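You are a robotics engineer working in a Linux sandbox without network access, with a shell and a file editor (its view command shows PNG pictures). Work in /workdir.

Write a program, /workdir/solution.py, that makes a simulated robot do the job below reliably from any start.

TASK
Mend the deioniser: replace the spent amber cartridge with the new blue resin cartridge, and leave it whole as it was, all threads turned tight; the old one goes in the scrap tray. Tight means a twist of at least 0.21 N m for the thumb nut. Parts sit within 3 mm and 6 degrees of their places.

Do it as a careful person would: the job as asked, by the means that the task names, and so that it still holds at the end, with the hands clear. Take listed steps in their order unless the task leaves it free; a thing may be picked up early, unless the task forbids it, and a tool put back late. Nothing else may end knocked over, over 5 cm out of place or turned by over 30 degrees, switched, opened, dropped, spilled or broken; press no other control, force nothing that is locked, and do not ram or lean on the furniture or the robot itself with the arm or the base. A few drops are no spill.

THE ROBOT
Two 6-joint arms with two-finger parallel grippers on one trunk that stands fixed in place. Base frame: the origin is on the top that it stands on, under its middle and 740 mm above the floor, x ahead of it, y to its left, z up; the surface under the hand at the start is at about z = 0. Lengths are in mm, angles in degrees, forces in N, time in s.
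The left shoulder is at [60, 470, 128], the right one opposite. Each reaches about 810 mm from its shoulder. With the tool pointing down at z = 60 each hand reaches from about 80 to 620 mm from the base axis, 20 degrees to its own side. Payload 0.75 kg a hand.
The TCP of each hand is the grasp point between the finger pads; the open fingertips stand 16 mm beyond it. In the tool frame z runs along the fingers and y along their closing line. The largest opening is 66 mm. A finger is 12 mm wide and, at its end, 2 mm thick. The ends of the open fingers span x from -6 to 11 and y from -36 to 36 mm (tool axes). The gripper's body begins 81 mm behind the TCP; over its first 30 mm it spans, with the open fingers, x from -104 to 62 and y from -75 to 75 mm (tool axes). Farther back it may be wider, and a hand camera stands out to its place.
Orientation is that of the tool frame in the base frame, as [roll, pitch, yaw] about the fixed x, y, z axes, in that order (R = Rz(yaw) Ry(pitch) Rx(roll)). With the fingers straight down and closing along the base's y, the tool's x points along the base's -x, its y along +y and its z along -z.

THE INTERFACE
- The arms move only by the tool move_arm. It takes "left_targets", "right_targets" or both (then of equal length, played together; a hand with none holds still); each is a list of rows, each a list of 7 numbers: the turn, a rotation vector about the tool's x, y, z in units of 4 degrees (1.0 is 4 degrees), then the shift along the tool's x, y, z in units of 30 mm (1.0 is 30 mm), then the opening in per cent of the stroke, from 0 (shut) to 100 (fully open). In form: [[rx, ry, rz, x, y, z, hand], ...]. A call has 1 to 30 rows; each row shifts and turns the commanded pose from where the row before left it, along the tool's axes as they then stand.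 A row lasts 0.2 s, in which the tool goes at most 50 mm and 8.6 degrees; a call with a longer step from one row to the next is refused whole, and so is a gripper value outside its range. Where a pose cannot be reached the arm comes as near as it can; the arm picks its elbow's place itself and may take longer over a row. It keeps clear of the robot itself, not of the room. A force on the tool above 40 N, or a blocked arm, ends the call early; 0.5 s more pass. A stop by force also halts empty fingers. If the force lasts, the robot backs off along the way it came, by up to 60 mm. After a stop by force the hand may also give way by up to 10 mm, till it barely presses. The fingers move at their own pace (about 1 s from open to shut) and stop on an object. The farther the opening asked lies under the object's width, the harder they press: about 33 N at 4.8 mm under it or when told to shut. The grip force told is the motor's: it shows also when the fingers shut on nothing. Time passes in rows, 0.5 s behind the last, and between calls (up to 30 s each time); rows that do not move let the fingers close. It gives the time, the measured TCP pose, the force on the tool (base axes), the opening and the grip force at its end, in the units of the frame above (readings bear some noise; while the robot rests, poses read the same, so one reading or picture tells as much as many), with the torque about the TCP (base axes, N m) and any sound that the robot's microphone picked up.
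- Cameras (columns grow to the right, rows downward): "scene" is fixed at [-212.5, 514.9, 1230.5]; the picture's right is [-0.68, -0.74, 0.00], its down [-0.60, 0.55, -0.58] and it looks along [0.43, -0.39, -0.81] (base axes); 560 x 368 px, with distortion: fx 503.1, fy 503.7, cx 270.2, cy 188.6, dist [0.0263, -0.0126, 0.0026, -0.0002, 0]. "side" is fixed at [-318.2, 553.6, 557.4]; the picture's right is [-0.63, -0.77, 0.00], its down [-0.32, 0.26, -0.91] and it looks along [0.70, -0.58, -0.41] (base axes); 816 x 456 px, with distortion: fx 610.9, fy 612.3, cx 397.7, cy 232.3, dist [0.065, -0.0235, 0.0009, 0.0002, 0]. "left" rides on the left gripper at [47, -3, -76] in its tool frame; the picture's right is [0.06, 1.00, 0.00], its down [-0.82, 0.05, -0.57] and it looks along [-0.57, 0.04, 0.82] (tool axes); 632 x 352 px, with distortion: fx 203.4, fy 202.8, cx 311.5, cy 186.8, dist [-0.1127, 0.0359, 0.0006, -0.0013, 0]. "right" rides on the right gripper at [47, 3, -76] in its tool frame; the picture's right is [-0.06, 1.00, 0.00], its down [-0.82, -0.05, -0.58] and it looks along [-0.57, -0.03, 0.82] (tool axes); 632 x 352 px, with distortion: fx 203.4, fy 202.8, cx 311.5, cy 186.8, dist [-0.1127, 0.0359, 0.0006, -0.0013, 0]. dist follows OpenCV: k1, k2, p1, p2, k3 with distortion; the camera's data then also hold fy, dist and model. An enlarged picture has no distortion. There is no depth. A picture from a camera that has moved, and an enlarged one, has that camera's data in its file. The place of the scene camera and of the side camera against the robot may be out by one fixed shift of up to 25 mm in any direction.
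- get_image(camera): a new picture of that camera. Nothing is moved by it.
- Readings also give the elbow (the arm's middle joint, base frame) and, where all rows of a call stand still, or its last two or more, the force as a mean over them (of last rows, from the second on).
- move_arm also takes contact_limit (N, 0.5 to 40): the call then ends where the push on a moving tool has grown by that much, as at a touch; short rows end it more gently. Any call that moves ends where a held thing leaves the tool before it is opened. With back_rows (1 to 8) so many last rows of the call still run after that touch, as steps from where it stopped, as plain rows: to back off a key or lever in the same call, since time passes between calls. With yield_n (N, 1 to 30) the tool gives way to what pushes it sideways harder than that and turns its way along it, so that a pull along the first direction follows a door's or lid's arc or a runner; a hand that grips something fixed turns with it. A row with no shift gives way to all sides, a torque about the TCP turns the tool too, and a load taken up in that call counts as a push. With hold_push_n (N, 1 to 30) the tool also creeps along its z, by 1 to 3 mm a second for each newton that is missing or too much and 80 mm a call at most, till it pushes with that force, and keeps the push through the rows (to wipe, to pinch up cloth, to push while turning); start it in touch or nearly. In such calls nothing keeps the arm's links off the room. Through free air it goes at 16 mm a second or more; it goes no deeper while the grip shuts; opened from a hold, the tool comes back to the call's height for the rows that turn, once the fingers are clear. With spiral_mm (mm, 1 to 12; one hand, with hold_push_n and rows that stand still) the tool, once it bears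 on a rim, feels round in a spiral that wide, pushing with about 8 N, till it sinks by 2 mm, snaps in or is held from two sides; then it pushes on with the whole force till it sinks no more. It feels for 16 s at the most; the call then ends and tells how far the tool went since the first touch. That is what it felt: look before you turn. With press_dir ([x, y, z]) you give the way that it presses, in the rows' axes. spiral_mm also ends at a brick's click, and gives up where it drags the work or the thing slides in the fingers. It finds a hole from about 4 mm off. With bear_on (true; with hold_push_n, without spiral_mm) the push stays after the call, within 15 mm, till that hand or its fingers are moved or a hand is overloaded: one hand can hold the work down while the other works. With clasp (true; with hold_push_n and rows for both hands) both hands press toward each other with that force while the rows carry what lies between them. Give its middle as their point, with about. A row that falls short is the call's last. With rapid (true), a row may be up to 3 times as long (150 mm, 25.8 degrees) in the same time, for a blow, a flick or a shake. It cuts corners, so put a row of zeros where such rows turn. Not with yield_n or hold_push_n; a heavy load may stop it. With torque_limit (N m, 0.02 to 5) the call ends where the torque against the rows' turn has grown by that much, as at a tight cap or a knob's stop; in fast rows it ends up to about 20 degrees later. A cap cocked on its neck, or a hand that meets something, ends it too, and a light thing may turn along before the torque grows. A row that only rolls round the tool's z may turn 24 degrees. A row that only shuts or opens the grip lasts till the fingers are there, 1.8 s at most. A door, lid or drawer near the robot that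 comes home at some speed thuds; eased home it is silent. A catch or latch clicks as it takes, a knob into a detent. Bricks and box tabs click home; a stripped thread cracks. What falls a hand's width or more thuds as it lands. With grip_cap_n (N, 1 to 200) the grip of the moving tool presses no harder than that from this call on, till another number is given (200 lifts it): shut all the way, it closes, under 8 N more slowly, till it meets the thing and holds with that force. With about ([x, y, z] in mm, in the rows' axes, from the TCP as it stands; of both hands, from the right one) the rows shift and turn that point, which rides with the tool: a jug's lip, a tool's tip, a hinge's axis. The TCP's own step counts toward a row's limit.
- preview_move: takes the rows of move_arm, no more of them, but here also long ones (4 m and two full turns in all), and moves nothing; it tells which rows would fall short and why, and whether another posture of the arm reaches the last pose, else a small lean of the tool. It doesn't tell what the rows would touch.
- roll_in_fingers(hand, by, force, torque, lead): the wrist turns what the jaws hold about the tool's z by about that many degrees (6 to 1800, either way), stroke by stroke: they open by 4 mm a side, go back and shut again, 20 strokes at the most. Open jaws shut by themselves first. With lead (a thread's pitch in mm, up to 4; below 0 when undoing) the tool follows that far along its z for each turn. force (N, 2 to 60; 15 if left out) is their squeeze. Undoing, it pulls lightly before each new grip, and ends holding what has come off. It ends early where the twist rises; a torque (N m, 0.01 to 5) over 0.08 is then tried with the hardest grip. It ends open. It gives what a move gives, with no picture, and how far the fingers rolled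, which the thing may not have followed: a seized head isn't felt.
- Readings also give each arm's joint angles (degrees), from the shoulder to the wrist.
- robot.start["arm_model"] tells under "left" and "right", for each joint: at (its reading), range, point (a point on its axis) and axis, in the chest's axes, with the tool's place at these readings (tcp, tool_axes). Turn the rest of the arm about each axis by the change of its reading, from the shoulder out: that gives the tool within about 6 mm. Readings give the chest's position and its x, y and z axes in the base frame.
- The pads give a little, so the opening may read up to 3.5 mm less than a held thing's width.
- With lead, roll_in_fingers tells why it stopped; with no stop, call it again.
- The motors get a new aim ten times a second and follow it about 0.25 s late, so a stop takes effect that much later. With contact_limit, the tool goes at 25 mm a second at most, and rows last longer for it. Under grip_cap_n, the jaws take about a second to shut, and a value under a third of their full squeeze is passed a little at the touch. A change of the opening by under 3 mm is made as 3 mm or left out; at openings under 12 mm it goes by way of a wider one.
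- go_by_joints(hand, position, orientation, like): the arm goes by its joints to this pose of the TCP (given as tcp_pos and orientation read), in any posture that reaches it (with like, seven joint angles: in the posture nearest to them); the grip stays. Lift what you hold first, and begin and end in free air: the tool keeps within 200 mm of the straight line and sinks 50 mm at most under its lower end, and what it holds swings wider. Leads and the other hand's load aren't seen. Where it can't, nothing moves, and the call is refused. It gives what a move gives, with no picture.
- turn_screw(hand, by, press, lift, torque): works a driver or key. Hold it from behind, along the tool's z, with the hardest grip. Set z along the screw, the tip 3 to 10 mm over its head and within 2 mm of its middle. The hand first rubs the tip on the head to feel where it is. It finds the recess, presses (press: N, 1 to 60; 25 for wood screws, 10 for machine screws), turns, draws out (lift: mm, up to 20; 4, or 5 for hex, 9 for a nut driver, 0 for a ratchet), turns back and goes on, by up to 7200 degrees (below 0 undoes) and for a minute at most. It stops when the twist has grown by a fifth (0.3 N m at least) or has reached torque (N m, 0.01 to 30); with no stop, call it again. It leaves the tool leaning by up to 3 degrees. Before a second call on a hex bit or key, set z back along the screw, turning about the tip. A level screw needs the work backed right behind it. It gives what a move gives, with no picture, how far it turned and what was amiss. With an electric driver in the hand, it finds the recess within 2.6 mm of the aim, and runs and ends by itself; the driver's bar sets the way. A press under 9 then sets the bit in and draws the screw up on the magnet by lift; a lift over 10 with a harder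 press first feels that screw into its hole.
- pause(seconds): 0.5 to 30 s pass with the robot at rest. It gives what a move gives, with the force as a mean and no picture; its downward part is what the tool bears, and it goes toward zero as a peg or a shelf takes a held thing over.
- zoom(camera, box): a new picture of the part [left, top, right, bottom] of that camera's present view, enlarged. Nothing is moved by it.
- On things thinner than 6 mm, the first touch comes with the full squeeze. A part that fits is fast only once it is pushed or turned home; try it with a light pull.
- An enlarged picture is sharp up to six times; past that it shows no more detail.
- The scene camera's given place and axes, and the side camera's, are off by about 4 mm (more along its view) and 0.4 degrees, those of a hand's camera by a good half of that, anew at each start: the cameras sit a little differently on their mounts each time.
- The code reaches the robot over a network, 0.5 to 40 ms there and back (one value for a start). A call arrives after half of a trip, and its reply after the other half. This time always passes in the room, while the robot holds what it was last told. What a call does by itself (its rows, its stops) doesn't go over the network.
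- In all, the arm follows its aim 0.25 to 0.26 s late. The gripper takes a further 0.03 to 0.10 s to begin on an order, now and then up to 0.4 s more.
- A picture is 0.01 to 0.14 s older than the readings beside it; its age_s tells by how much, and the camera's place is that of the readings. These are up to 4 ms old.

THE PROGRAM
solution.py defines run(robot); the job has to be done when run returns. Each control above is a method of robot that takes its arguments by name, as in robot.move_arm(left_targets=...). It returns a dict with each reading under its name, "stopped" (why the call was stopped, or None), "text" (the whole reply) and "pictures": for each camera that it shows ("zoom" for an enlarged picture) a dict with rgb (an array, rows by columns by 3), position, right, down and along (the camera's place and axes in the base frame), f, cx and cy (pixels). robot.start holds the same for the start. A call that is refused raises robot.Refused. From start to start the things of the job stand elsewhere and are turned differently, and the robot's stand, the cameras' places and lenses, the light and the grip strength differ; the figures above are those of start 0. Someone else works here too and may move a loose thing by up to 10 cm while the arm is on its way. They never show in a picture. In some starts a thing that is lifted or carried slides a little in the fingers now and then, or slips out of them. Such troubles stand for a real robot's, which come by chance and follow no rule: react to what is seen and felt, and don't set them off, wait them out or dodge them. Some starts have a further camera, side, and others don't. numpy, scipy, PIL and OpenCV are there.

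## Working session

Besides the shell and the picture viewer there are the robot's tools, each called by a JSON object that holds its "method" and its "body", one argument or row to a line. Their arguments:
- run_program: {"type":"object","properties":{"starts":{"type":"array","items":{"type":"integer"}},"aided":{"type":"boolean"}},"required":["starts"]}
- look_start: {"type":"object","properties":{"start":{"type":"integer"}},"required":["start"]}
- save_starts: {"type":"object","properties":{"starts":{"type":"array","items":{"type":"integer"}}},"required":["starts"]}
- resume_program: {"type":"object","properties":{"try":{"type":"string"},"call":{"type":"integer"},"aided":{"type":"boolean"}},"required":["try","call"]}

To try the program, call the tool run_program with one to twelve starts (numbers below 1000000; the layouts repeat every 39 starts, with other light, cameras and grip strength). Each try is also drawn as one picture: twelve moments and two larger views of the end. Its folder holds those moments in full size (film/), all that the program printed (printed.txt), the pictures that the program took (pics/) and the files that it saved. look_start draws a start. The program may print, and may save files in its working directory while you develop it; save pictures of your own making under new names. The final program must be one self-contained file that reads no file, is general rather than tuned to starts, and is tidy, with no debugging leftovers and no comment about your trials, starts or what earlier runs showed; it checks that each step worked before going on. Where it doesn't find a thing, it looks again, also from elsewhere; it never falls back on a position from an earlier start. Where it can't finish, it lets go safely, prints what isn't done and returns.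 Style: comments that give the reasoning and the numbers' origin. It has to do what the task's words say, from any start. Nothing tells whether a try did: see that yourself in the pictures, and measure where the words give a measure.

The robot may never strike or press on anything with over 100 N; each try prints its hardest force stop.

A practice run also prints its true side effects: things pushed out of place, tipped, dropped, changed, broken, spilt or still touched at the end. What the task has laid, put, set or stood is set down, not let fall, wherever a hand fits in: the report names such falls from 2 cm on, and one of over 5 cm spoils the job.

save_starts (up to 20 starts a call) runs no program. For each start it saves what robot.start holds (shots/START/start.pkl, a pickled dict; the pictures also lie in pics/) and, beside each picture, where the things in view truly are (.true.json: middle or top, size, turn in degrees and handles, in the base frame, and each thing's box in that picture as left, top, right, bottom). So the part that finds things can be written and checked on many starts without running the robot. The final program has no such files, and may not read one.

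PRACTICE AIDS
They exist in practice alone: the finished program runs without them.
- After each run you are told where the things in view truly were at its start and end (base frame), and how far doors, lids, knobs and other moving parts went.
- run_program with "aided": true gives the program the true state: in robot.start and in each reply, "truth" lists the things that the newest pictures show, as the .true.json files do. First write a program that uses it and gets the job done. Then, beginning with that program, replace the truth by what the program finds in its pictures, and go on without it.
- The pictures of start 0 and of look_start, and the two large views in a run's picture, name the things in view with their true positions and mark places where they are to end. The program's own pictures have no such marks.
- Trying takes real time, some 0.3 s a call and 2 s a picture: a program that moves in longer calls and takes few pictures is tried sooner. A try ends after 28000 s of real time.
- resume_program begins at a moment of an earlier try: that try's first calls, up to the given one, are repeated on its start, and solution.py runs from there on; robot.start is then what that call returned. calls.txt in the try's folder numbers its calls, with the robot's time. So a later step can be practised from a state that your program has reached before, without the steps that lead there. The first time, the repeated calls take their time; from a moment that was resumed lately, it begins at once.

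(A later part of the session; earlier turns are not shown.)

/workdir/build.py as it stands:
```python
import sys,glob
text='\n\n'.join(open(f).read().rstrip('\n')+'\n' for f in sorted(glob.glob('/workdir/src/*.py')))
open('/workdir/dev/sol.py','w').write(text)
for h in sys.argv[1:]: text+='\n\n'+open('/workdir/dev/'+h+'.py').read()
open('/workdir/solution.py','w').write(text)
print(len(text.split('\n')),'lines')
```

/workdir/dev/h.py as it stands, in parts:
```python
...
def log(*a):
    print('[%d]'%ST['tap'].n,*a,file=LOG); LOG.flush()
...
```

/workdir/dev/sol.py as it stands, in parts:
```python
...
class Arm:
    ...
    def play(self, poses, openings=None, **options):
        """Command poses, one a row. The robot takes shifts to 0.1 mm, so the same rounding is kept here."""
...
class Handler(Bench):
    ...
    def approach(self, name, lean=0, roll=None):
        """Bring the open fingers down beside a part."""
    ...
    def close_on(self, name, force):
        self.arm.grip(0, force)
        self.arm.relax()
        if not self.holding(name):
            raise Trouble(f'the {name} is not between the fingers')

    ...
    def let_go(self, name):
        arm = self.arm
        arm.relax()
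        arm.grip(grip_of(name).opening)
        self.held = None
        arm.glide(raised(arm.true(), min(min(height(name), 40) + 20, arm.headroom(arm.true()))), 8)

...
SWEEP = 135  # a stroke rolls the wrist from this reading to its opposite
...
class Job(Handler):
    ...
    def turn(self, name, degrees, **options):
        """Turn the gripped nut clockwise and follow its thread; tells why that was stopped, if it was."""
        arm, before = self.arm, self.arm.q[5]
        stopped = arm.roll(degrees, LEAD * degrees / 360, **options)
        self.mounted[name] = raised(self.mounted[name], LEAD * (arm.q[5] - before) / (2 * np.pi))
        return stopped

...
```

View /workdir/v/g.png

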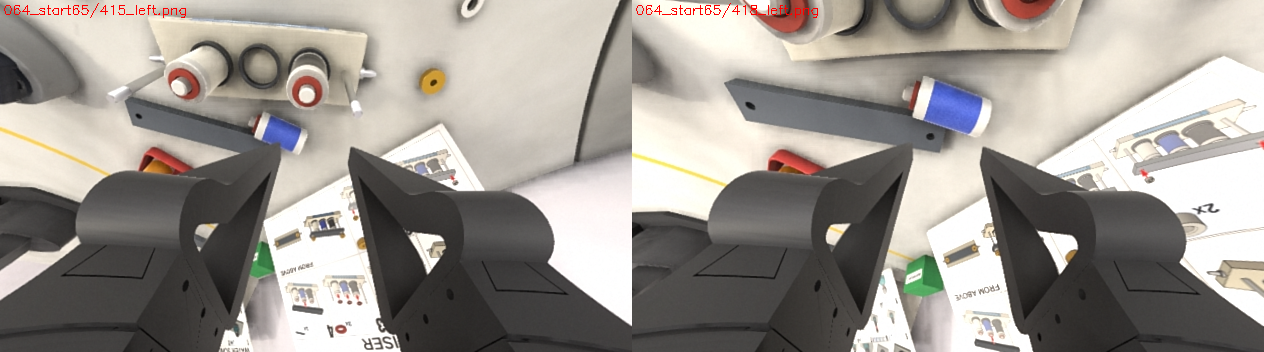

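```bash
cd /workdir && cat > dev/x9.py <<'E'
def extra(job):
    arm=job.arm; name='nut 2'
    job.approach(name, roll=SWEEP); job.close_on(name,200)
    for step in (5,15,15,15,15,5,5,5,5,5,5,5):
        job.turn(name,step); M=[arm.torque]
        for k in range(4): arm.play([arm.command]); M.append(arm.torque)
        r=arm.robot.pause(seconds=1); M.append(r['left_wrist_torque'][2])
        r=arm.robot.pause(seconds=1); M.append(r['left_wrist_torque'][2])
        log('MM',step,np.degrees(arm.q[5]).round(1),M)
    log(r['text'][:900])
    job.let_go(name)
E
echo '{"draw":0,"resume":"064_start59/step15.pkl","first":99}' > dev/cfg.json; python build.py h x9
```

```text
1922 lines
```

{"method": "resume_program", "body": {
  "try": "064_start59",
  "call": 788,
  "aided": true
}}

```text
start 59: the program ran to its end; ended at 1120 s after 101 calls; force stops 0; side effects: none; picture: runs/065_start59/film.png
truly, at the start (base frame, mm): deioniser base middle [211.0, 190.0, 67.0], turned -63.0 degrees; carbon cartridge middle [185.0, 242.0, 64.0], turned -63.0 degrees; blue resin cartridge middle [386.0, 227.0, 42.0], turned 178.0 degrees; fine filter cartridge middle [238.0, 138.0, 64.0], turned -63.0 degrees; deioniser head middle [211.0, 190.0, 105.0], turned -63.0 degrees; pressure sleeve middle [257.0, 101.0, 118.0], turned -63.0 degrees; thumb nut middle [166.0, 279.0, 131.0], turned -63.0 degrees; thumb nut middle [257.0, 101.0, 131.0], turned -63.0 degrees; spent amber cartridge middle [211.0, 190.0, 64.0], turned -63.0 degrees; spent tray top [298.0, -50.0, 4.0], turned -104.0 degrees; sonde body middle [340.0, -480.0, 38.0], turned -90.0 degrees; sealing ring middle [215.0, -480.0, 16.0], turned -90.0 degrees; battery middle [248.0, -355.0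, 30.0], turned -90.0 degrees; seal rest middle [215.0, -480.0, 7.0], turned -90.0 degrees; battery middle [202.0, -355.0, 30.0], turned -90.0 degrees; turbidity probe middle [265.0, -285.0, 37.0], turned -90.0 degrees
truly, at the end (base frame, mm): deioniser base middle [211.0, 190.0, 67.0], turned -63.0 degrees; carbon cartridge middle [185.0, 241.0, 64.0], turned -63.0 degrees; blue resin cartridge middle [212.0, 189.0, 64.0], turned 164.0 degrees; fine filter cartridge middle [238.0, 138.0, 64.0], turned -62.0 degrees; deioniser head middle [211.0, 189.0, 105.0], turned -63.0 degrees; pressure sleeve middle [258.0, 101.0, 118.0], turned 116.0 degrees; thumb nut middle [166.0, 279.0, 132.0], turned -34.0 degrees; thumb nut middle [257.0, 101.0, 131.0], turned 167.0 degrees; spent amber cartridge middle [265.0, -32.0, 46.0], turned -74.0 degrees; spent tray top [298.0, -50.0, 4.0], turned -104.0 degrees; scrap tray middle [298.0, -50.0, 12.0], turned -104.0 degrees; sonde body middle [340.0, -480.0, 38.0], turned -90.0 degrees; sealing ring middle [215.0, -480.0, 16.0], turned -90.0 degrees; battery middle [248.0, -355.0, 30.0], turned -90.0 degrees; leaflet middle [553.0, 191.0, 133.0], turned -97.0 degrees; seal rest middle [215.0, -480.0, 7.0], turned -90.0 degrees
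real 117 s cpu 1
```

```bash
cd /workdir && R=$(ls runs | tail -1); grep -A12 "MM" runs/$R/log.txt | grep -v "roll\|^--" | cut -c1-200 | head -40
```

```text
[809] MM 5 127.6 [0.1, 0.15, 0.11, 0.12, 0.1, 0.12, 0.09]
[816] MM 15 112.9 [0.09, 0.13, 0.09, 0.1, 0.12, 0.13, 0.09]
[823] MM 15 97.7 [0.15, 0.15, 0.16, 0.14, 0.14, 0.1, 0.09]
[830] MM 15 83.0 [0.32, 0.16, 0.23, 0.18, 0.18, 0.13, 0.15]
[837] MM 15 67.9 [0.48, 0.42, 0.31, 0.29, 0.23, 0.19, 0.19]
[844] MM 5 63.0 [0.25, 0.26, 0.24, 0.25, 0.15, 0.18, 0.24]
[851] MM 5 58.2 [0.25, 0.21, 0.23, 0.18, 0.21, 0.21, 0.15]
[858] MM 5 53.1 [0.43, 0.34, 0.3, 0.29, 0.25, 0.26, 0.18]
[865] MM 5 47.8 [0.05, 0.21, 0.18, 0.2, 0.16, 0.18, 0.2]
[872] MM 5 42.9 [0.4, 0.35, 0.28, 0.29, 0.29, 0.26, 0.22]
[879] MM 5 37.6 [0.25, 0.19, 0.09, 0.16, 0.11, 0.11, 0.07]
[886] MM 5 32.6 [0.27, 0.25, 0.22, 0.2, 0.19, 0.15, 0.18]
[886] t: 1116.3
left_tcp_pos: [248.7, 98.9, 141.4]
left_orientation: [177.7, 1.1, 147.7]
left_wrist_force: [-9.1, 10.8, 4.1]
left_mean force: [-7.59, 10.49, 3.93]
left_wrist_torque: [0.11, 0.14, 0.18]
left_grip_width: 24.7
left_gripper_force: 32.5
left_joint angles: [64.3, 12.8, 0.0, 90.0, -2.6, 77.5, 32.5]
left_elbow: [114.0, 358.0, 407.0]
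right_tcp_pos: [300.6, -469.9, 324.4]
right_orientation: [-179.9, -0.7, -179.6]
```

```bash
cd /workdir; ls; wc -l src/*.py; cat dev/cfg.json; cat build.py
```

```text
build.py
dev
grid.py
ls_starts.py
mont.py
pics
runs
shots
solution.py
src
start0
v
  163 src/a_geom.py
  224 src/b_vis.py
   91 src/b_wfind.py
  336 src/c_arm.py
  258 src/d_bench.py
  370 src/e_job.py
  330 src/f_job.py
 1772 total
{"draw":0,"resume":"064_start59/step15.pkl","first":99}
import sys,glob
text='\n\n'.join(open(f).read().rstrip('\n')+'\n' for f in sorted(glob.glob('/workdir/src/*.py')))
open('/workdir/dev/sol.py','w').write(text)
for h in sys.argv[1:]: text+='\n\n'+open('/workdir/dev/'+h+'.py').read()
open('/workdir/solution.py','w').write(text)
print(len(text.split('\n')),'lines')
```

```bash
cd /workdir; cat src/a_geom.py src/b_vis.py
```

```text
"""Mend the deioniser: swap the spent amber cartridge for the blue one.

The left arm does the whole job. It takes off the thumb nuts, the sleeves and the head and sets them
on free table, moves the seal from the amber cartridge to the blue one (which comes without), stands
the amber one in the scrap tray and the blue one in the cup, and builds the rest up again.

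Every place comes from the hand camera: known shapes are fitted to the edges in its pictures. The same
fits calibrate the arm, whose readings are some degrees off. Units are mm, N and N m; angles are in
radians inside, and in degrees where a name or a comment says so. Poses are 4 x 4 matrices.
"""
import itertools
from collections import namedtuple

import cv2
import numpy as np
from numpy.linalg import inv, norm, solve
from scipy.spatial.transform import Rotation


class Trouble(Exception):
    """A step cannot be done."""


# ---------------------------------------------------------------- poses

def rotation(vector):
    return cv2.Rodrigues(np.array(vector, float))[0]


def rotvec(R):
    return Rotation.from_matrix(R).as_rotvec()


def frame(R=np.eye(3), p=(0, 0, 0)):
    T = np.eye(4)
    T[:3, :3], T[:3, 3] = R, p
    return T


def at(x, y, z=0, yaw=0):
    """An upright pose; yaw in degrees."""
    return frame(rotation([0, 0, np.radians(yaw)]), [x, y, z])


def pitch(degrees):
    return frame(rotation([0, np.radians(degrees), 0]))


def hand_pose(p, yaw, lean=0):
    """Fingers down at p, the camera looking towards yaw; lean swings the fingertips that way (degrees)."""
    return at(*p, yaw) @ pitch(180 - lean)


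def heading(T):
    """The yaw of an upright pose or a hand pose, in degrees."""
    return np.degrees(np.arctan2(-T[0, 1], T[1, 1]))


def wrap(degrees):
    return (degrees + 180) % 360 - 180


def apply(T, points):
    return np.asarray(points, float) @ T[:3, :3].T + T[:3, 3]


def unit(v):
    return v / np.maximum(norm(v, axis=-1, keepdims=True), 1e-9)


def gap(A, B):
    """Shift and turn that take B to A, in base axes."""
    return np.r_[A[:3, 3] - B[:3, 3], rotvec(A[:3, :3] @ B[:3, :3].T)]


def nudge(T, step):
    return frame(rotation(step[3:]) @ T[:3, :3], T[:3, 3] + step[:3])


def raised(T, dz):
    return at(0, 0, dz) @ T


def levelled(T):
    """T with its z axis set exactly up, down or level, whichever is nearest."""
    axis = T[:3, 2]
    rest = unit(axis * ([0, 0, 1] if abs(axis[2]) > .7 else [1, 1, 0]))
    return nudge(T, np.r_[0, 0, 0, unit(np.cross(axis, rest)) * np.arccos(min(1, axis @ rest))])


def twist(step, centre):
    """The motion that turns by step[3:] about centre and shifts by step[:3]."""
    R = rotation(step[3:])
    return frame(R, centre - R @ centre + step[:3])


# ---------------------------------------------------------------- the parts

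# Colours are multiples of the table's grey, which takes out the light and the camera's colour cast.
TABLE, BRASS, SLATE, BEIGE, BLACK, WHITE, STEEL, AMBER, BLUE, RED, HOLE = np.array([
    (1, 1, 1), (.95, .68, .18), (.48, .51, .56), (1.1, 1.08, .98), (.27, .27, .27), (1.25, 1.25, 1.25),
    (.85, .85, .87), (1.3, .75, .2), (.35, .45, 1.15), (.85, .22, .18), (.2, .2, .2)])


def can(radius, z0, z1, colour, x=0, y=0):
    return 'can', np.array([x, y, (z0 + z1) / 2]), np.array([radius, radius, (z1 - z0) / 2]), colour


def box(length, width, z0, z1, colour):
    return 'box', np.array([0, 0, (z0 + z1) / 2]), np.array([length / 2, width / 2, (z1 - z0) / 2]), colour


def cartridge(colour):
    return [can(20, 0, 11, WHITE), can(19.95, 11, 59.4, colour), can(20, 59.4, 69.5, WHITE),
            can(6.95, 69.5, 83.2, WHITE)]


# Outlines as the cameras see them, measured by triangulation; z = 0 is each part's underside.
SHAPES = {
    'base': [box(239.2, 83.9, 1, 22, BEIGE)] + [can(3.9, 22, 133.5, STEEL, x) for x in (-100, 100)]
            + [can(24.15, 22, 32.1, BLACK, x) for x in (-58, 0, 58)],
    'carbon': cartridge(BLACK), 'fine': cartridge(WHITE), 'amber': cartridge(AMBER), 'blue': cartridge(BLUE),
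    'seal': [can(13.5, 0, 5, RED)],  # what shows through its bore would mislead, so that is left out
    'head': [box(229.6, 41.6, .4, 16, SLATE)] + [can(5.2, 15.9, 16.02, HOLE, x) for x in (-100, 100)],
    'sleeve': [can(9.8, 0, 9.8, STEEL), can(5.4, 9.7, 9.82, HOLE)],
    'nut': [can(8.5, 0, 5.3, BRASS), can(14.95, 5.3, 16, BRASS), can(4.2, 15.9, 16.02, HOLE)],
    'tray': [box(89, 123, 1, 23, RED), box(73, 139, 1, 23, RED)] + [can(8, 1, 23, RED, x, y) for x in (-36.5, 36.5) for y in (-61.5, 61.5)],
}
# Where each part belongs in the frame of the base: x runs from the carbon to the fine filter cartridge.
HOME = {
    'base': at(0, 0), 'carbon': at(-58, 0, 22), 'fine': at(58, 0, 22), 'amber': at(0, 0, 22), 'blue': at(0, 0, 22),
    'seal 1': at(-58, 0, 92), 'seal': at(0, 0, 92), 'seal 2': at(58, 0, 92), 'head': at(0, 0, 97),
    'sleeve 1': at(-100, 0, 113), 'sleeve 2': at(100, 0, 113), 'nut 1': at(-100, 0, 123), 'nut 2': at(100, 0, 123),
}
SEAL_ON_CARTRIDGE = [can(13.5, 69.5, 75, RED)]
ROD_TOP, CUP_TOP, SPIGOT_TOP, SHOULDER_OF_CARTRIDGE = 134, 32, 84, 70


def kind(name):
    return name.split()[0]


def shape(name):
    return SHAPES[kind(name)]


def height(name):
    return max(centre[2] + half[2] for _, centre, half, _ in shape(name))


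def distance(points, parts):
    """How far each point is from the nearest of parts, a list of (solids, pose); below 0 inside."""
    nearest = np.full(points.shape[:-1], np.inf)
    for solids, T in parts:
        local = apply(inv(T), points)
        for form, centre, half, _ in solids:
            d = abs(local - centre) - half
            if form == 'can':
                d = np.stack([norm((local - centre)[..., :2], axis=-1) - half[0], d[..., 2]], -1)
            nearest = np.minimum(nearest, norm(np.maximum(d, 0), axis=-1) + np.minimum(d.max(-1), 0))
    return nearest


# ---------------------------------------------------------------- seeing

# Brightness, red against green, yellow against blue.
OPPONENT = np.array([[.33, .33, .33], [1, -1, 0], [.5, .5, -1]])
# One finger as two convex pieces, in tool axes, y counted from its pad: (x, z, (y, y)).
FINGER = [np.array([(x, y, z) for x, z, ys in piece for y in ys], float) for piece in (
    [(8.6, 17.1, (0, 2)), (-1.2, 17.1, (0, 2)), (19, -36, (5, 26)), (19, -55, (6, 26)), (-27, -53, (6.5, 24))],
    [(19, -36, (6, 24)), (27, -42, (6, 25)), (30, -62, (6, 26)), (-27, -53, (6.5, 24)), (-30, -70, (7, 24)),
     (19, -72, (6, 24))])]
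# The outline of a fingertip against the table, from its outer flank round to its inner one.
FINGERTIP = np.array([(15, 16.3, -15), (8.6, 1.9, 17.1), (8, -.07, 17.1), (-1.15, -.14, 17.05), (-12.6, 3.06, -14.4)])


class View:
    """A picture with its camera."""

    def __init__(self, picture, grey=None):
        rgb = np.asarray(picture['rgb'], float)
        self.size = np.array(rgb.shape[1::-1])
        axes = np.c_[picture['right'], picture['down'], picture['along']]
        self.pose = frame(Rotation.from_matrix(axes).as_matrix(), picture['position'])
        self.f = np.array([picture['f'], picture.get('fy', picture['f'])])
        self.centre = np.array([picture['cx'], picture['cy']])
        self.lens = np.array(picture.get('dist', [0] * 5), float)
        if grey is None:  # most of what is bright and has no colour is table
            pixels = rgb.reshape(-1, 3)[::7]
            level = pixels.mean(1)
            plain = (np.ptp(pixels, axis=1) < .25 * level) & (level > np.percentile(level, 55))
            grey = np.median(pixels[plain] if plain.any() else pixels, 0)
        self.grey, self.zoom = grey, 1
        self.image = cv2.GaussianBlur((rgb / grey @ OPPONENT.T).astype(np.float32), (0, 0), .7)
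        self.free = np.ones(rgb.shape[:2], np.uint8)

    def project(self, points):
        c = apply(inv(self.pose), points)
        x, y = (np.clip(c[..., i] / np.maximum(c[..., 2], 1e-3), -2.5, 2.5) for i in (0, 1))
        k1, k2, p1, p2, k3 = self.lens
        r = x * x + y * y
        g = 1 + r * (k1 + r * (k2 + r * k3))
        bent = np.stack([x * g + 2 * p1 * x * y + p2 * (r + 2 * x * x), y * g + p1 * (r + 2 * y * y) + 2 * p2 * x * y], -1)
        return bent * self.f + self.centre

    def hide_fingers(self, width):
        """Mask the fingers; the pose must be that in the tool frame."""
        for side, piece in itertools.product((-1, 1), FINGER):
            P = (piece + [0, width / 2, 0]) * [1, side, 1]
            P = np.concatenate([P[:, None] * t + P * (1 - t) for t in (.15, .3, .5)]).reshape(-1, 3)  # the lens bends edges
            cv2.fillConvexPoly(self.free, cv2.convexHull(np.round(self.project(P)).astype(np.int32)), 0)
        side = 2 * int(.012 * self.f[0]) + 3  # about 1 mm more at the fingertips
        self.free = cv2.erode(self.free, np.ones((side, side), np.uint8))

    def sample(self, uv):
        uv = uv.astype(np.float32)
        return cv2.remap(self.image, uv[..., 0], uv[..., 1], cv2.INTER_LINEAR, borderMode=cv2.BORDER_REPLICATE)

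    def sees(self, uv, border=3):
        inside = ((uv > border) & (uv < self.size - 1 - border)).all(-1)
        uv = np.clip(uv, 0, self.size - 1).astype(int)
        return inside & (self.free[uv[..., 1], uv[..., 0]] > 0)


def cast(parts, eye, points):
    """Range and colour of what a ray from eye towards each point meets first."""
    rays = unit(points - eye)
    nearest, colours = np.full(len(points), np.inf), np.tile(TABLE, (len(points), 1))
    for solids, T in parts:
        origin, d = apply(inv(T), eye), rays @ T[:3, :3]
        d = np.where(abs(d) < 1e-9, 1e-9, d)
        for form, centre, half, colour in solids:
            o = origin - centre
            near, far = np.sort([(-half - o) / d, (half - o) / d], 0)
            if form == 'can':
                a, b = (d[:, :2] ** 2).sum(1), d[:, :2] @ o[:2]
                square = b * b - a * (o[:2] @ o[:2] - half[0] ** 2)
                root = np.sqrt(np.maximum(square, 0))
                wall, leave = (-b - root) / a, np.where(square > 0, (-b + root) / a, -1)
            else:
                wall, leave = near[:, :2].max(1), far[:, :2].min(1)
            t = np.maximum(wall, near[:, 2])
            hit = (t < np.minimum(leave, far[:, 2])) & (t > 0) & (t < nearest)
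            nearest[hit] = t[hit]
            colours[hit] = colour * np.where(wall[hit] > near[hit, 2], .8, 1)[:, None]  # walls get less light
    return nearest, colours


def outline(solid, eye, step):
    """Points on a solid's edges and silhouette, and the edge's direction at each."""
    form, centre, half, _ = solid
    points, ways, lines = [], [], []
    if form == 'can':
        a = np.linspace(0, 2 * np.pi, int(np.clip(2 * np.pi * half[0] / step, 12, 72)), endpoint=False)
        for z in (-1, 1):
            points.append(half * np.c_[np.cos(a), np.sin(a), 0 * a + z])
            ways.append(np.c_[-np.sin(a), np.cos(a), 0 * a])
        o = eye - centre
        if norm(o[:2]) > 1.05 * half[0]:
            for a in np.arctan2(o[1], o[0]) + np.array([-1, 1]) * np.arccos(half[0] / norm(o[:2])):
                lines.append([half * [np.cos(a), np.sin(a), z] for z in (-1, 1)])
    else:
        for k, a, b in itertools.product(range(3), (-1, 1), (-1, 1)):
            lines.append([half * np.roll([end, a, b], k) for end in (-1, 1)])
    for a, b in lines:
        n = int(min(norm(b - a) / step, 60))
        points.append(a + (b - a) * (np.arange(n)[:, None] + .5) / max(n, 1))
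        ways.append(np.tile(unit(b - a), (n, 1)))
    return np.concatenate(points) + centre, np.concatenate(ways)


def part_edges(view, parts, others):
    """The edges of parts that the view should show: points, ways along and across, and the step in colour.

    The last array marks edges that the light may turn either way: weak ones, and those of metal and of holes.
    """
    eye = view.pose[:3, 3]
    P, along, either = [], [], []
    for solids, T in parts:
        local = apply(inv(T), eye)
        for solid in solids:
            points, ways = outline(solid, local, 5 * norm(local - solid[1]) / view.f[0])  # every 5 px
            P.append(apply(T, points))
            along.append(ways @ T[:3, :3].T)
            either.append([any(solid[3] is colour for colour in (BRASS, STEEL, HOLE))] * len(points))
    P, along, either = map(np.concatenate, (P, along, either))
    keep = view.sees(view.project(P)) & ((P - eye) @ view.pose[:3, 2] > 15)
    P, along, either = P[keep], along[keep], either[keep]
    reach, across = norm(P - eye, axis=1), unit(np.cross(along, P - eye))
    wide = 2.5 * reach[:, None] / view.f[0]  # an edge with another within 2.5 px is too blurred to use
    ranges, colours = cast(parts + others, eye, np.concatenate([P + o * across for o in (-wide, -.2, .2, wide)]))
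    ranges, colours = ranges.reshape(4, -1), colours.reshape(4, -1, 3) @ OPPONENT.T
    before, step, behind = np.diff(colours, axis=0)
    size = norm(step, axis=1)
    keep = (ranges[1:3].max(0) > reach - 1) & (size > .09) & (norm(before, axis=1) + norm(behind, axis=1) < size / 2)
    return P[keep], along[keep], across[keep], step[keep], (either | (size < .45))[keep]


def finger_edges(view, motion):
    """The same for the two fingertips, which are dark against the table."""
    P, along, inner = [], [], []
    for side in (-1, 1):
        corners = (FINGERTIP + [0, view.width / 2, 0]) * [1, side, 1]
        for a, b, t in ((1, 0, np.linspace(.05, .9, 20)), (2, 3, np.linspace(.2, .8, 6)), (3, 4, np.linspace(.05, .95, 20))):
            P.append(corners[a] + np.outer(t, corners[b] - corners[a]))
            along.append(np.tile(unit(corners[b] - corners[a]), (len(t), 1)))
            inner.append(np.tile([2, side * (view.width / 2 + 4), 2], (len(t), 1)))
    P, inner = apply(motion, np.concatenate(P)), apply(motion, np.concatenate(inner))
    along = np.concatenate(along) @ motion[:3, :3].T
    across = unit(np.cross(along, P - view.pose[:3, 3]))
    across *= np.sign(((P - inner) * across).sum(1))[:, None]
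    keep = view.sees(view.project(P))
    return P[keep], along[keep], across[keep], np.tile([.6, 0, 0], (keep.sum(), 1)), np.zeros(keep.sum(), bool)


def match(view, P, along, across, step, either, reach):
    """Search up to reach px across each edge for its step in colour: normals, offsets and weights."""
    uv = view.project(P)
    tangent = unit(view.project(P + .1 * along) - uv)
    normal = tangent[:, ::-1] * [1, -1]
    normal *= np.sign(((view.project(P + .1 * across) - uv) * normal).sum(1))[:, None]
    offsets = np.arange(-reach - 2, reach + 3.)
    line = uv[:, None] + offsets[:, None] * normal[:, None]
    colours = sum(view.sample(line + k * tangent[:, None]) for k in (-1.5, 0, 1.5)) / 3
    change = (colours[:, 2:] - colours[:, :-2]) / 2 * view.sees(line[:, 1:-1], 1)[..., None]
    slope = np.where(either[:, None], norm(change, axis=2), np.einsum('ijk,ik->ij', change, unit(step)))
    size, middle = np.where(either, .3, norm(step, axis=1)), slope[:, 1:-1]
    peaks = (middle >= slope[:, :-2]) & (middle > slope[:, 2:])
    merit = np.minimum(middle / (.02 + .1 * size[:, None]), 1.3) * peaks * np.exp(-.7 * (offsets[2:-2] / reach) ** 2)
    best = merit.argmax(1)
    a, b, c = (slope[np.arange(len(P)), best + k] for k in range(3))
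    found = (merit.max(1) > 0) & (b > .008 + .035 * np.minimum(size, .45))  # well above the grain
    offset = offsets[best + 2] + .5 * (a - c) / np.minimum(a - 2 * b + c, -1e-6)
    return normal, np.where(found, offset, 0), found * np.clip(b / .07, 0, 1)


class Fit:
    """The small motion about centre that lays edges(view, motion) on the pictures.

    prior is that motion's covariance beforehand, cov afterwards; score is the share of the edge points
    that the pictures bear out, least the same for the level direction that is worst off: the sides of a long
    part fit however far it is shifted along them. The search narrows from pass to pass and drops what does not agree.
    Reaches and offsets are in pixels of the picture as it is before any enlarging. The outline may look
    larger or smaller by swell mm; blur does that to a small part, and it must not be taken for range.
    """

    def __init__(self, views, edges, centre, prior, reaches, swell=.01):
        self.step, self.cov, self.score, self.count, self.least = np.zeros(6), prior, 0, 0, 0
        self.motion, stiffness = np.eye(4), np.pad(inv(prior), (0, 1))
        stiffness[6, 6] = swell ** -2
        for reach in reaches:
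            rows = []
            for view in views:
                P, *rest = edges(view, self.motion)
                if len(P):
                    normal, offset, weight = match(view, P, *rest, round(reach * view.zoom))
                    G = np.stack([((view.project(P + .05 * e) - view.project(P)) * normal).sum(1) / .05 for e in np.eye(3)], 1)
                    out = P - apply(self.motion, centre)
                    grow = (G * out).sum(1) / norm(out, axis=1).mean()
                    rows.append(np.c_[np.c_[G, np.cross(out, G), grow, offset] / view.zoom, weight])
            if not rows:
                self.score = self.count = 0
                return
            rows = np.concatenate(rows)
            J, offset, weight, d = rows[:, :7], rows[:, 7], rows[:, 8], np.zeros(7)
            for scale in np.geomspace(reach, max(.6, reach / 4), 5):
                w = weight / (1 + ((offset - J @ d) / scale) ** 2) ** 2 / (1.4 + scale) ** 2
                H = J.T @ (J * w[:, None]) + stiffness
                d = solve(H, J.T @ (w * offset) - stiffness[:, :6] @ self.step)
            self.step = np.r_[self.step[:3] + d[:3], rotvec(rotation(d[3:6]) @ rotation(self.step[3:]))]
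            agree = (weight > 0) & (abs(offset - J @ d) < 1.1)
            self.motion, self.cov, self.score, self.count = twist(self.step, centre), inv(H)[:6, :6], agree.mean(), agree.sum()
            ways = unit(J[:, :2])
            self.least = np.linalg.eigvals(solve(ways.T @ ways + np.eye(2), ways[agree].T @ ways[agree])).real.min()


def fit_parts(views, parts, others, centre, prior, reaches, swell=.01):
    return Fit(views, lambda view, motion: part_edges(view, [(solids, motion @ T) for solids, T in parts], others),
               centre, prior, reaches, swell)


def spread(shift, degrees, T=np.eye(4)):
    """Covariance of a small motion, from standard deviations along and about the axes of T."""
    B = np.kron(np.eye(2), T[:3, :3]) * np.r_[shift, np.radians(degrees)]
    return B @ B.T
```

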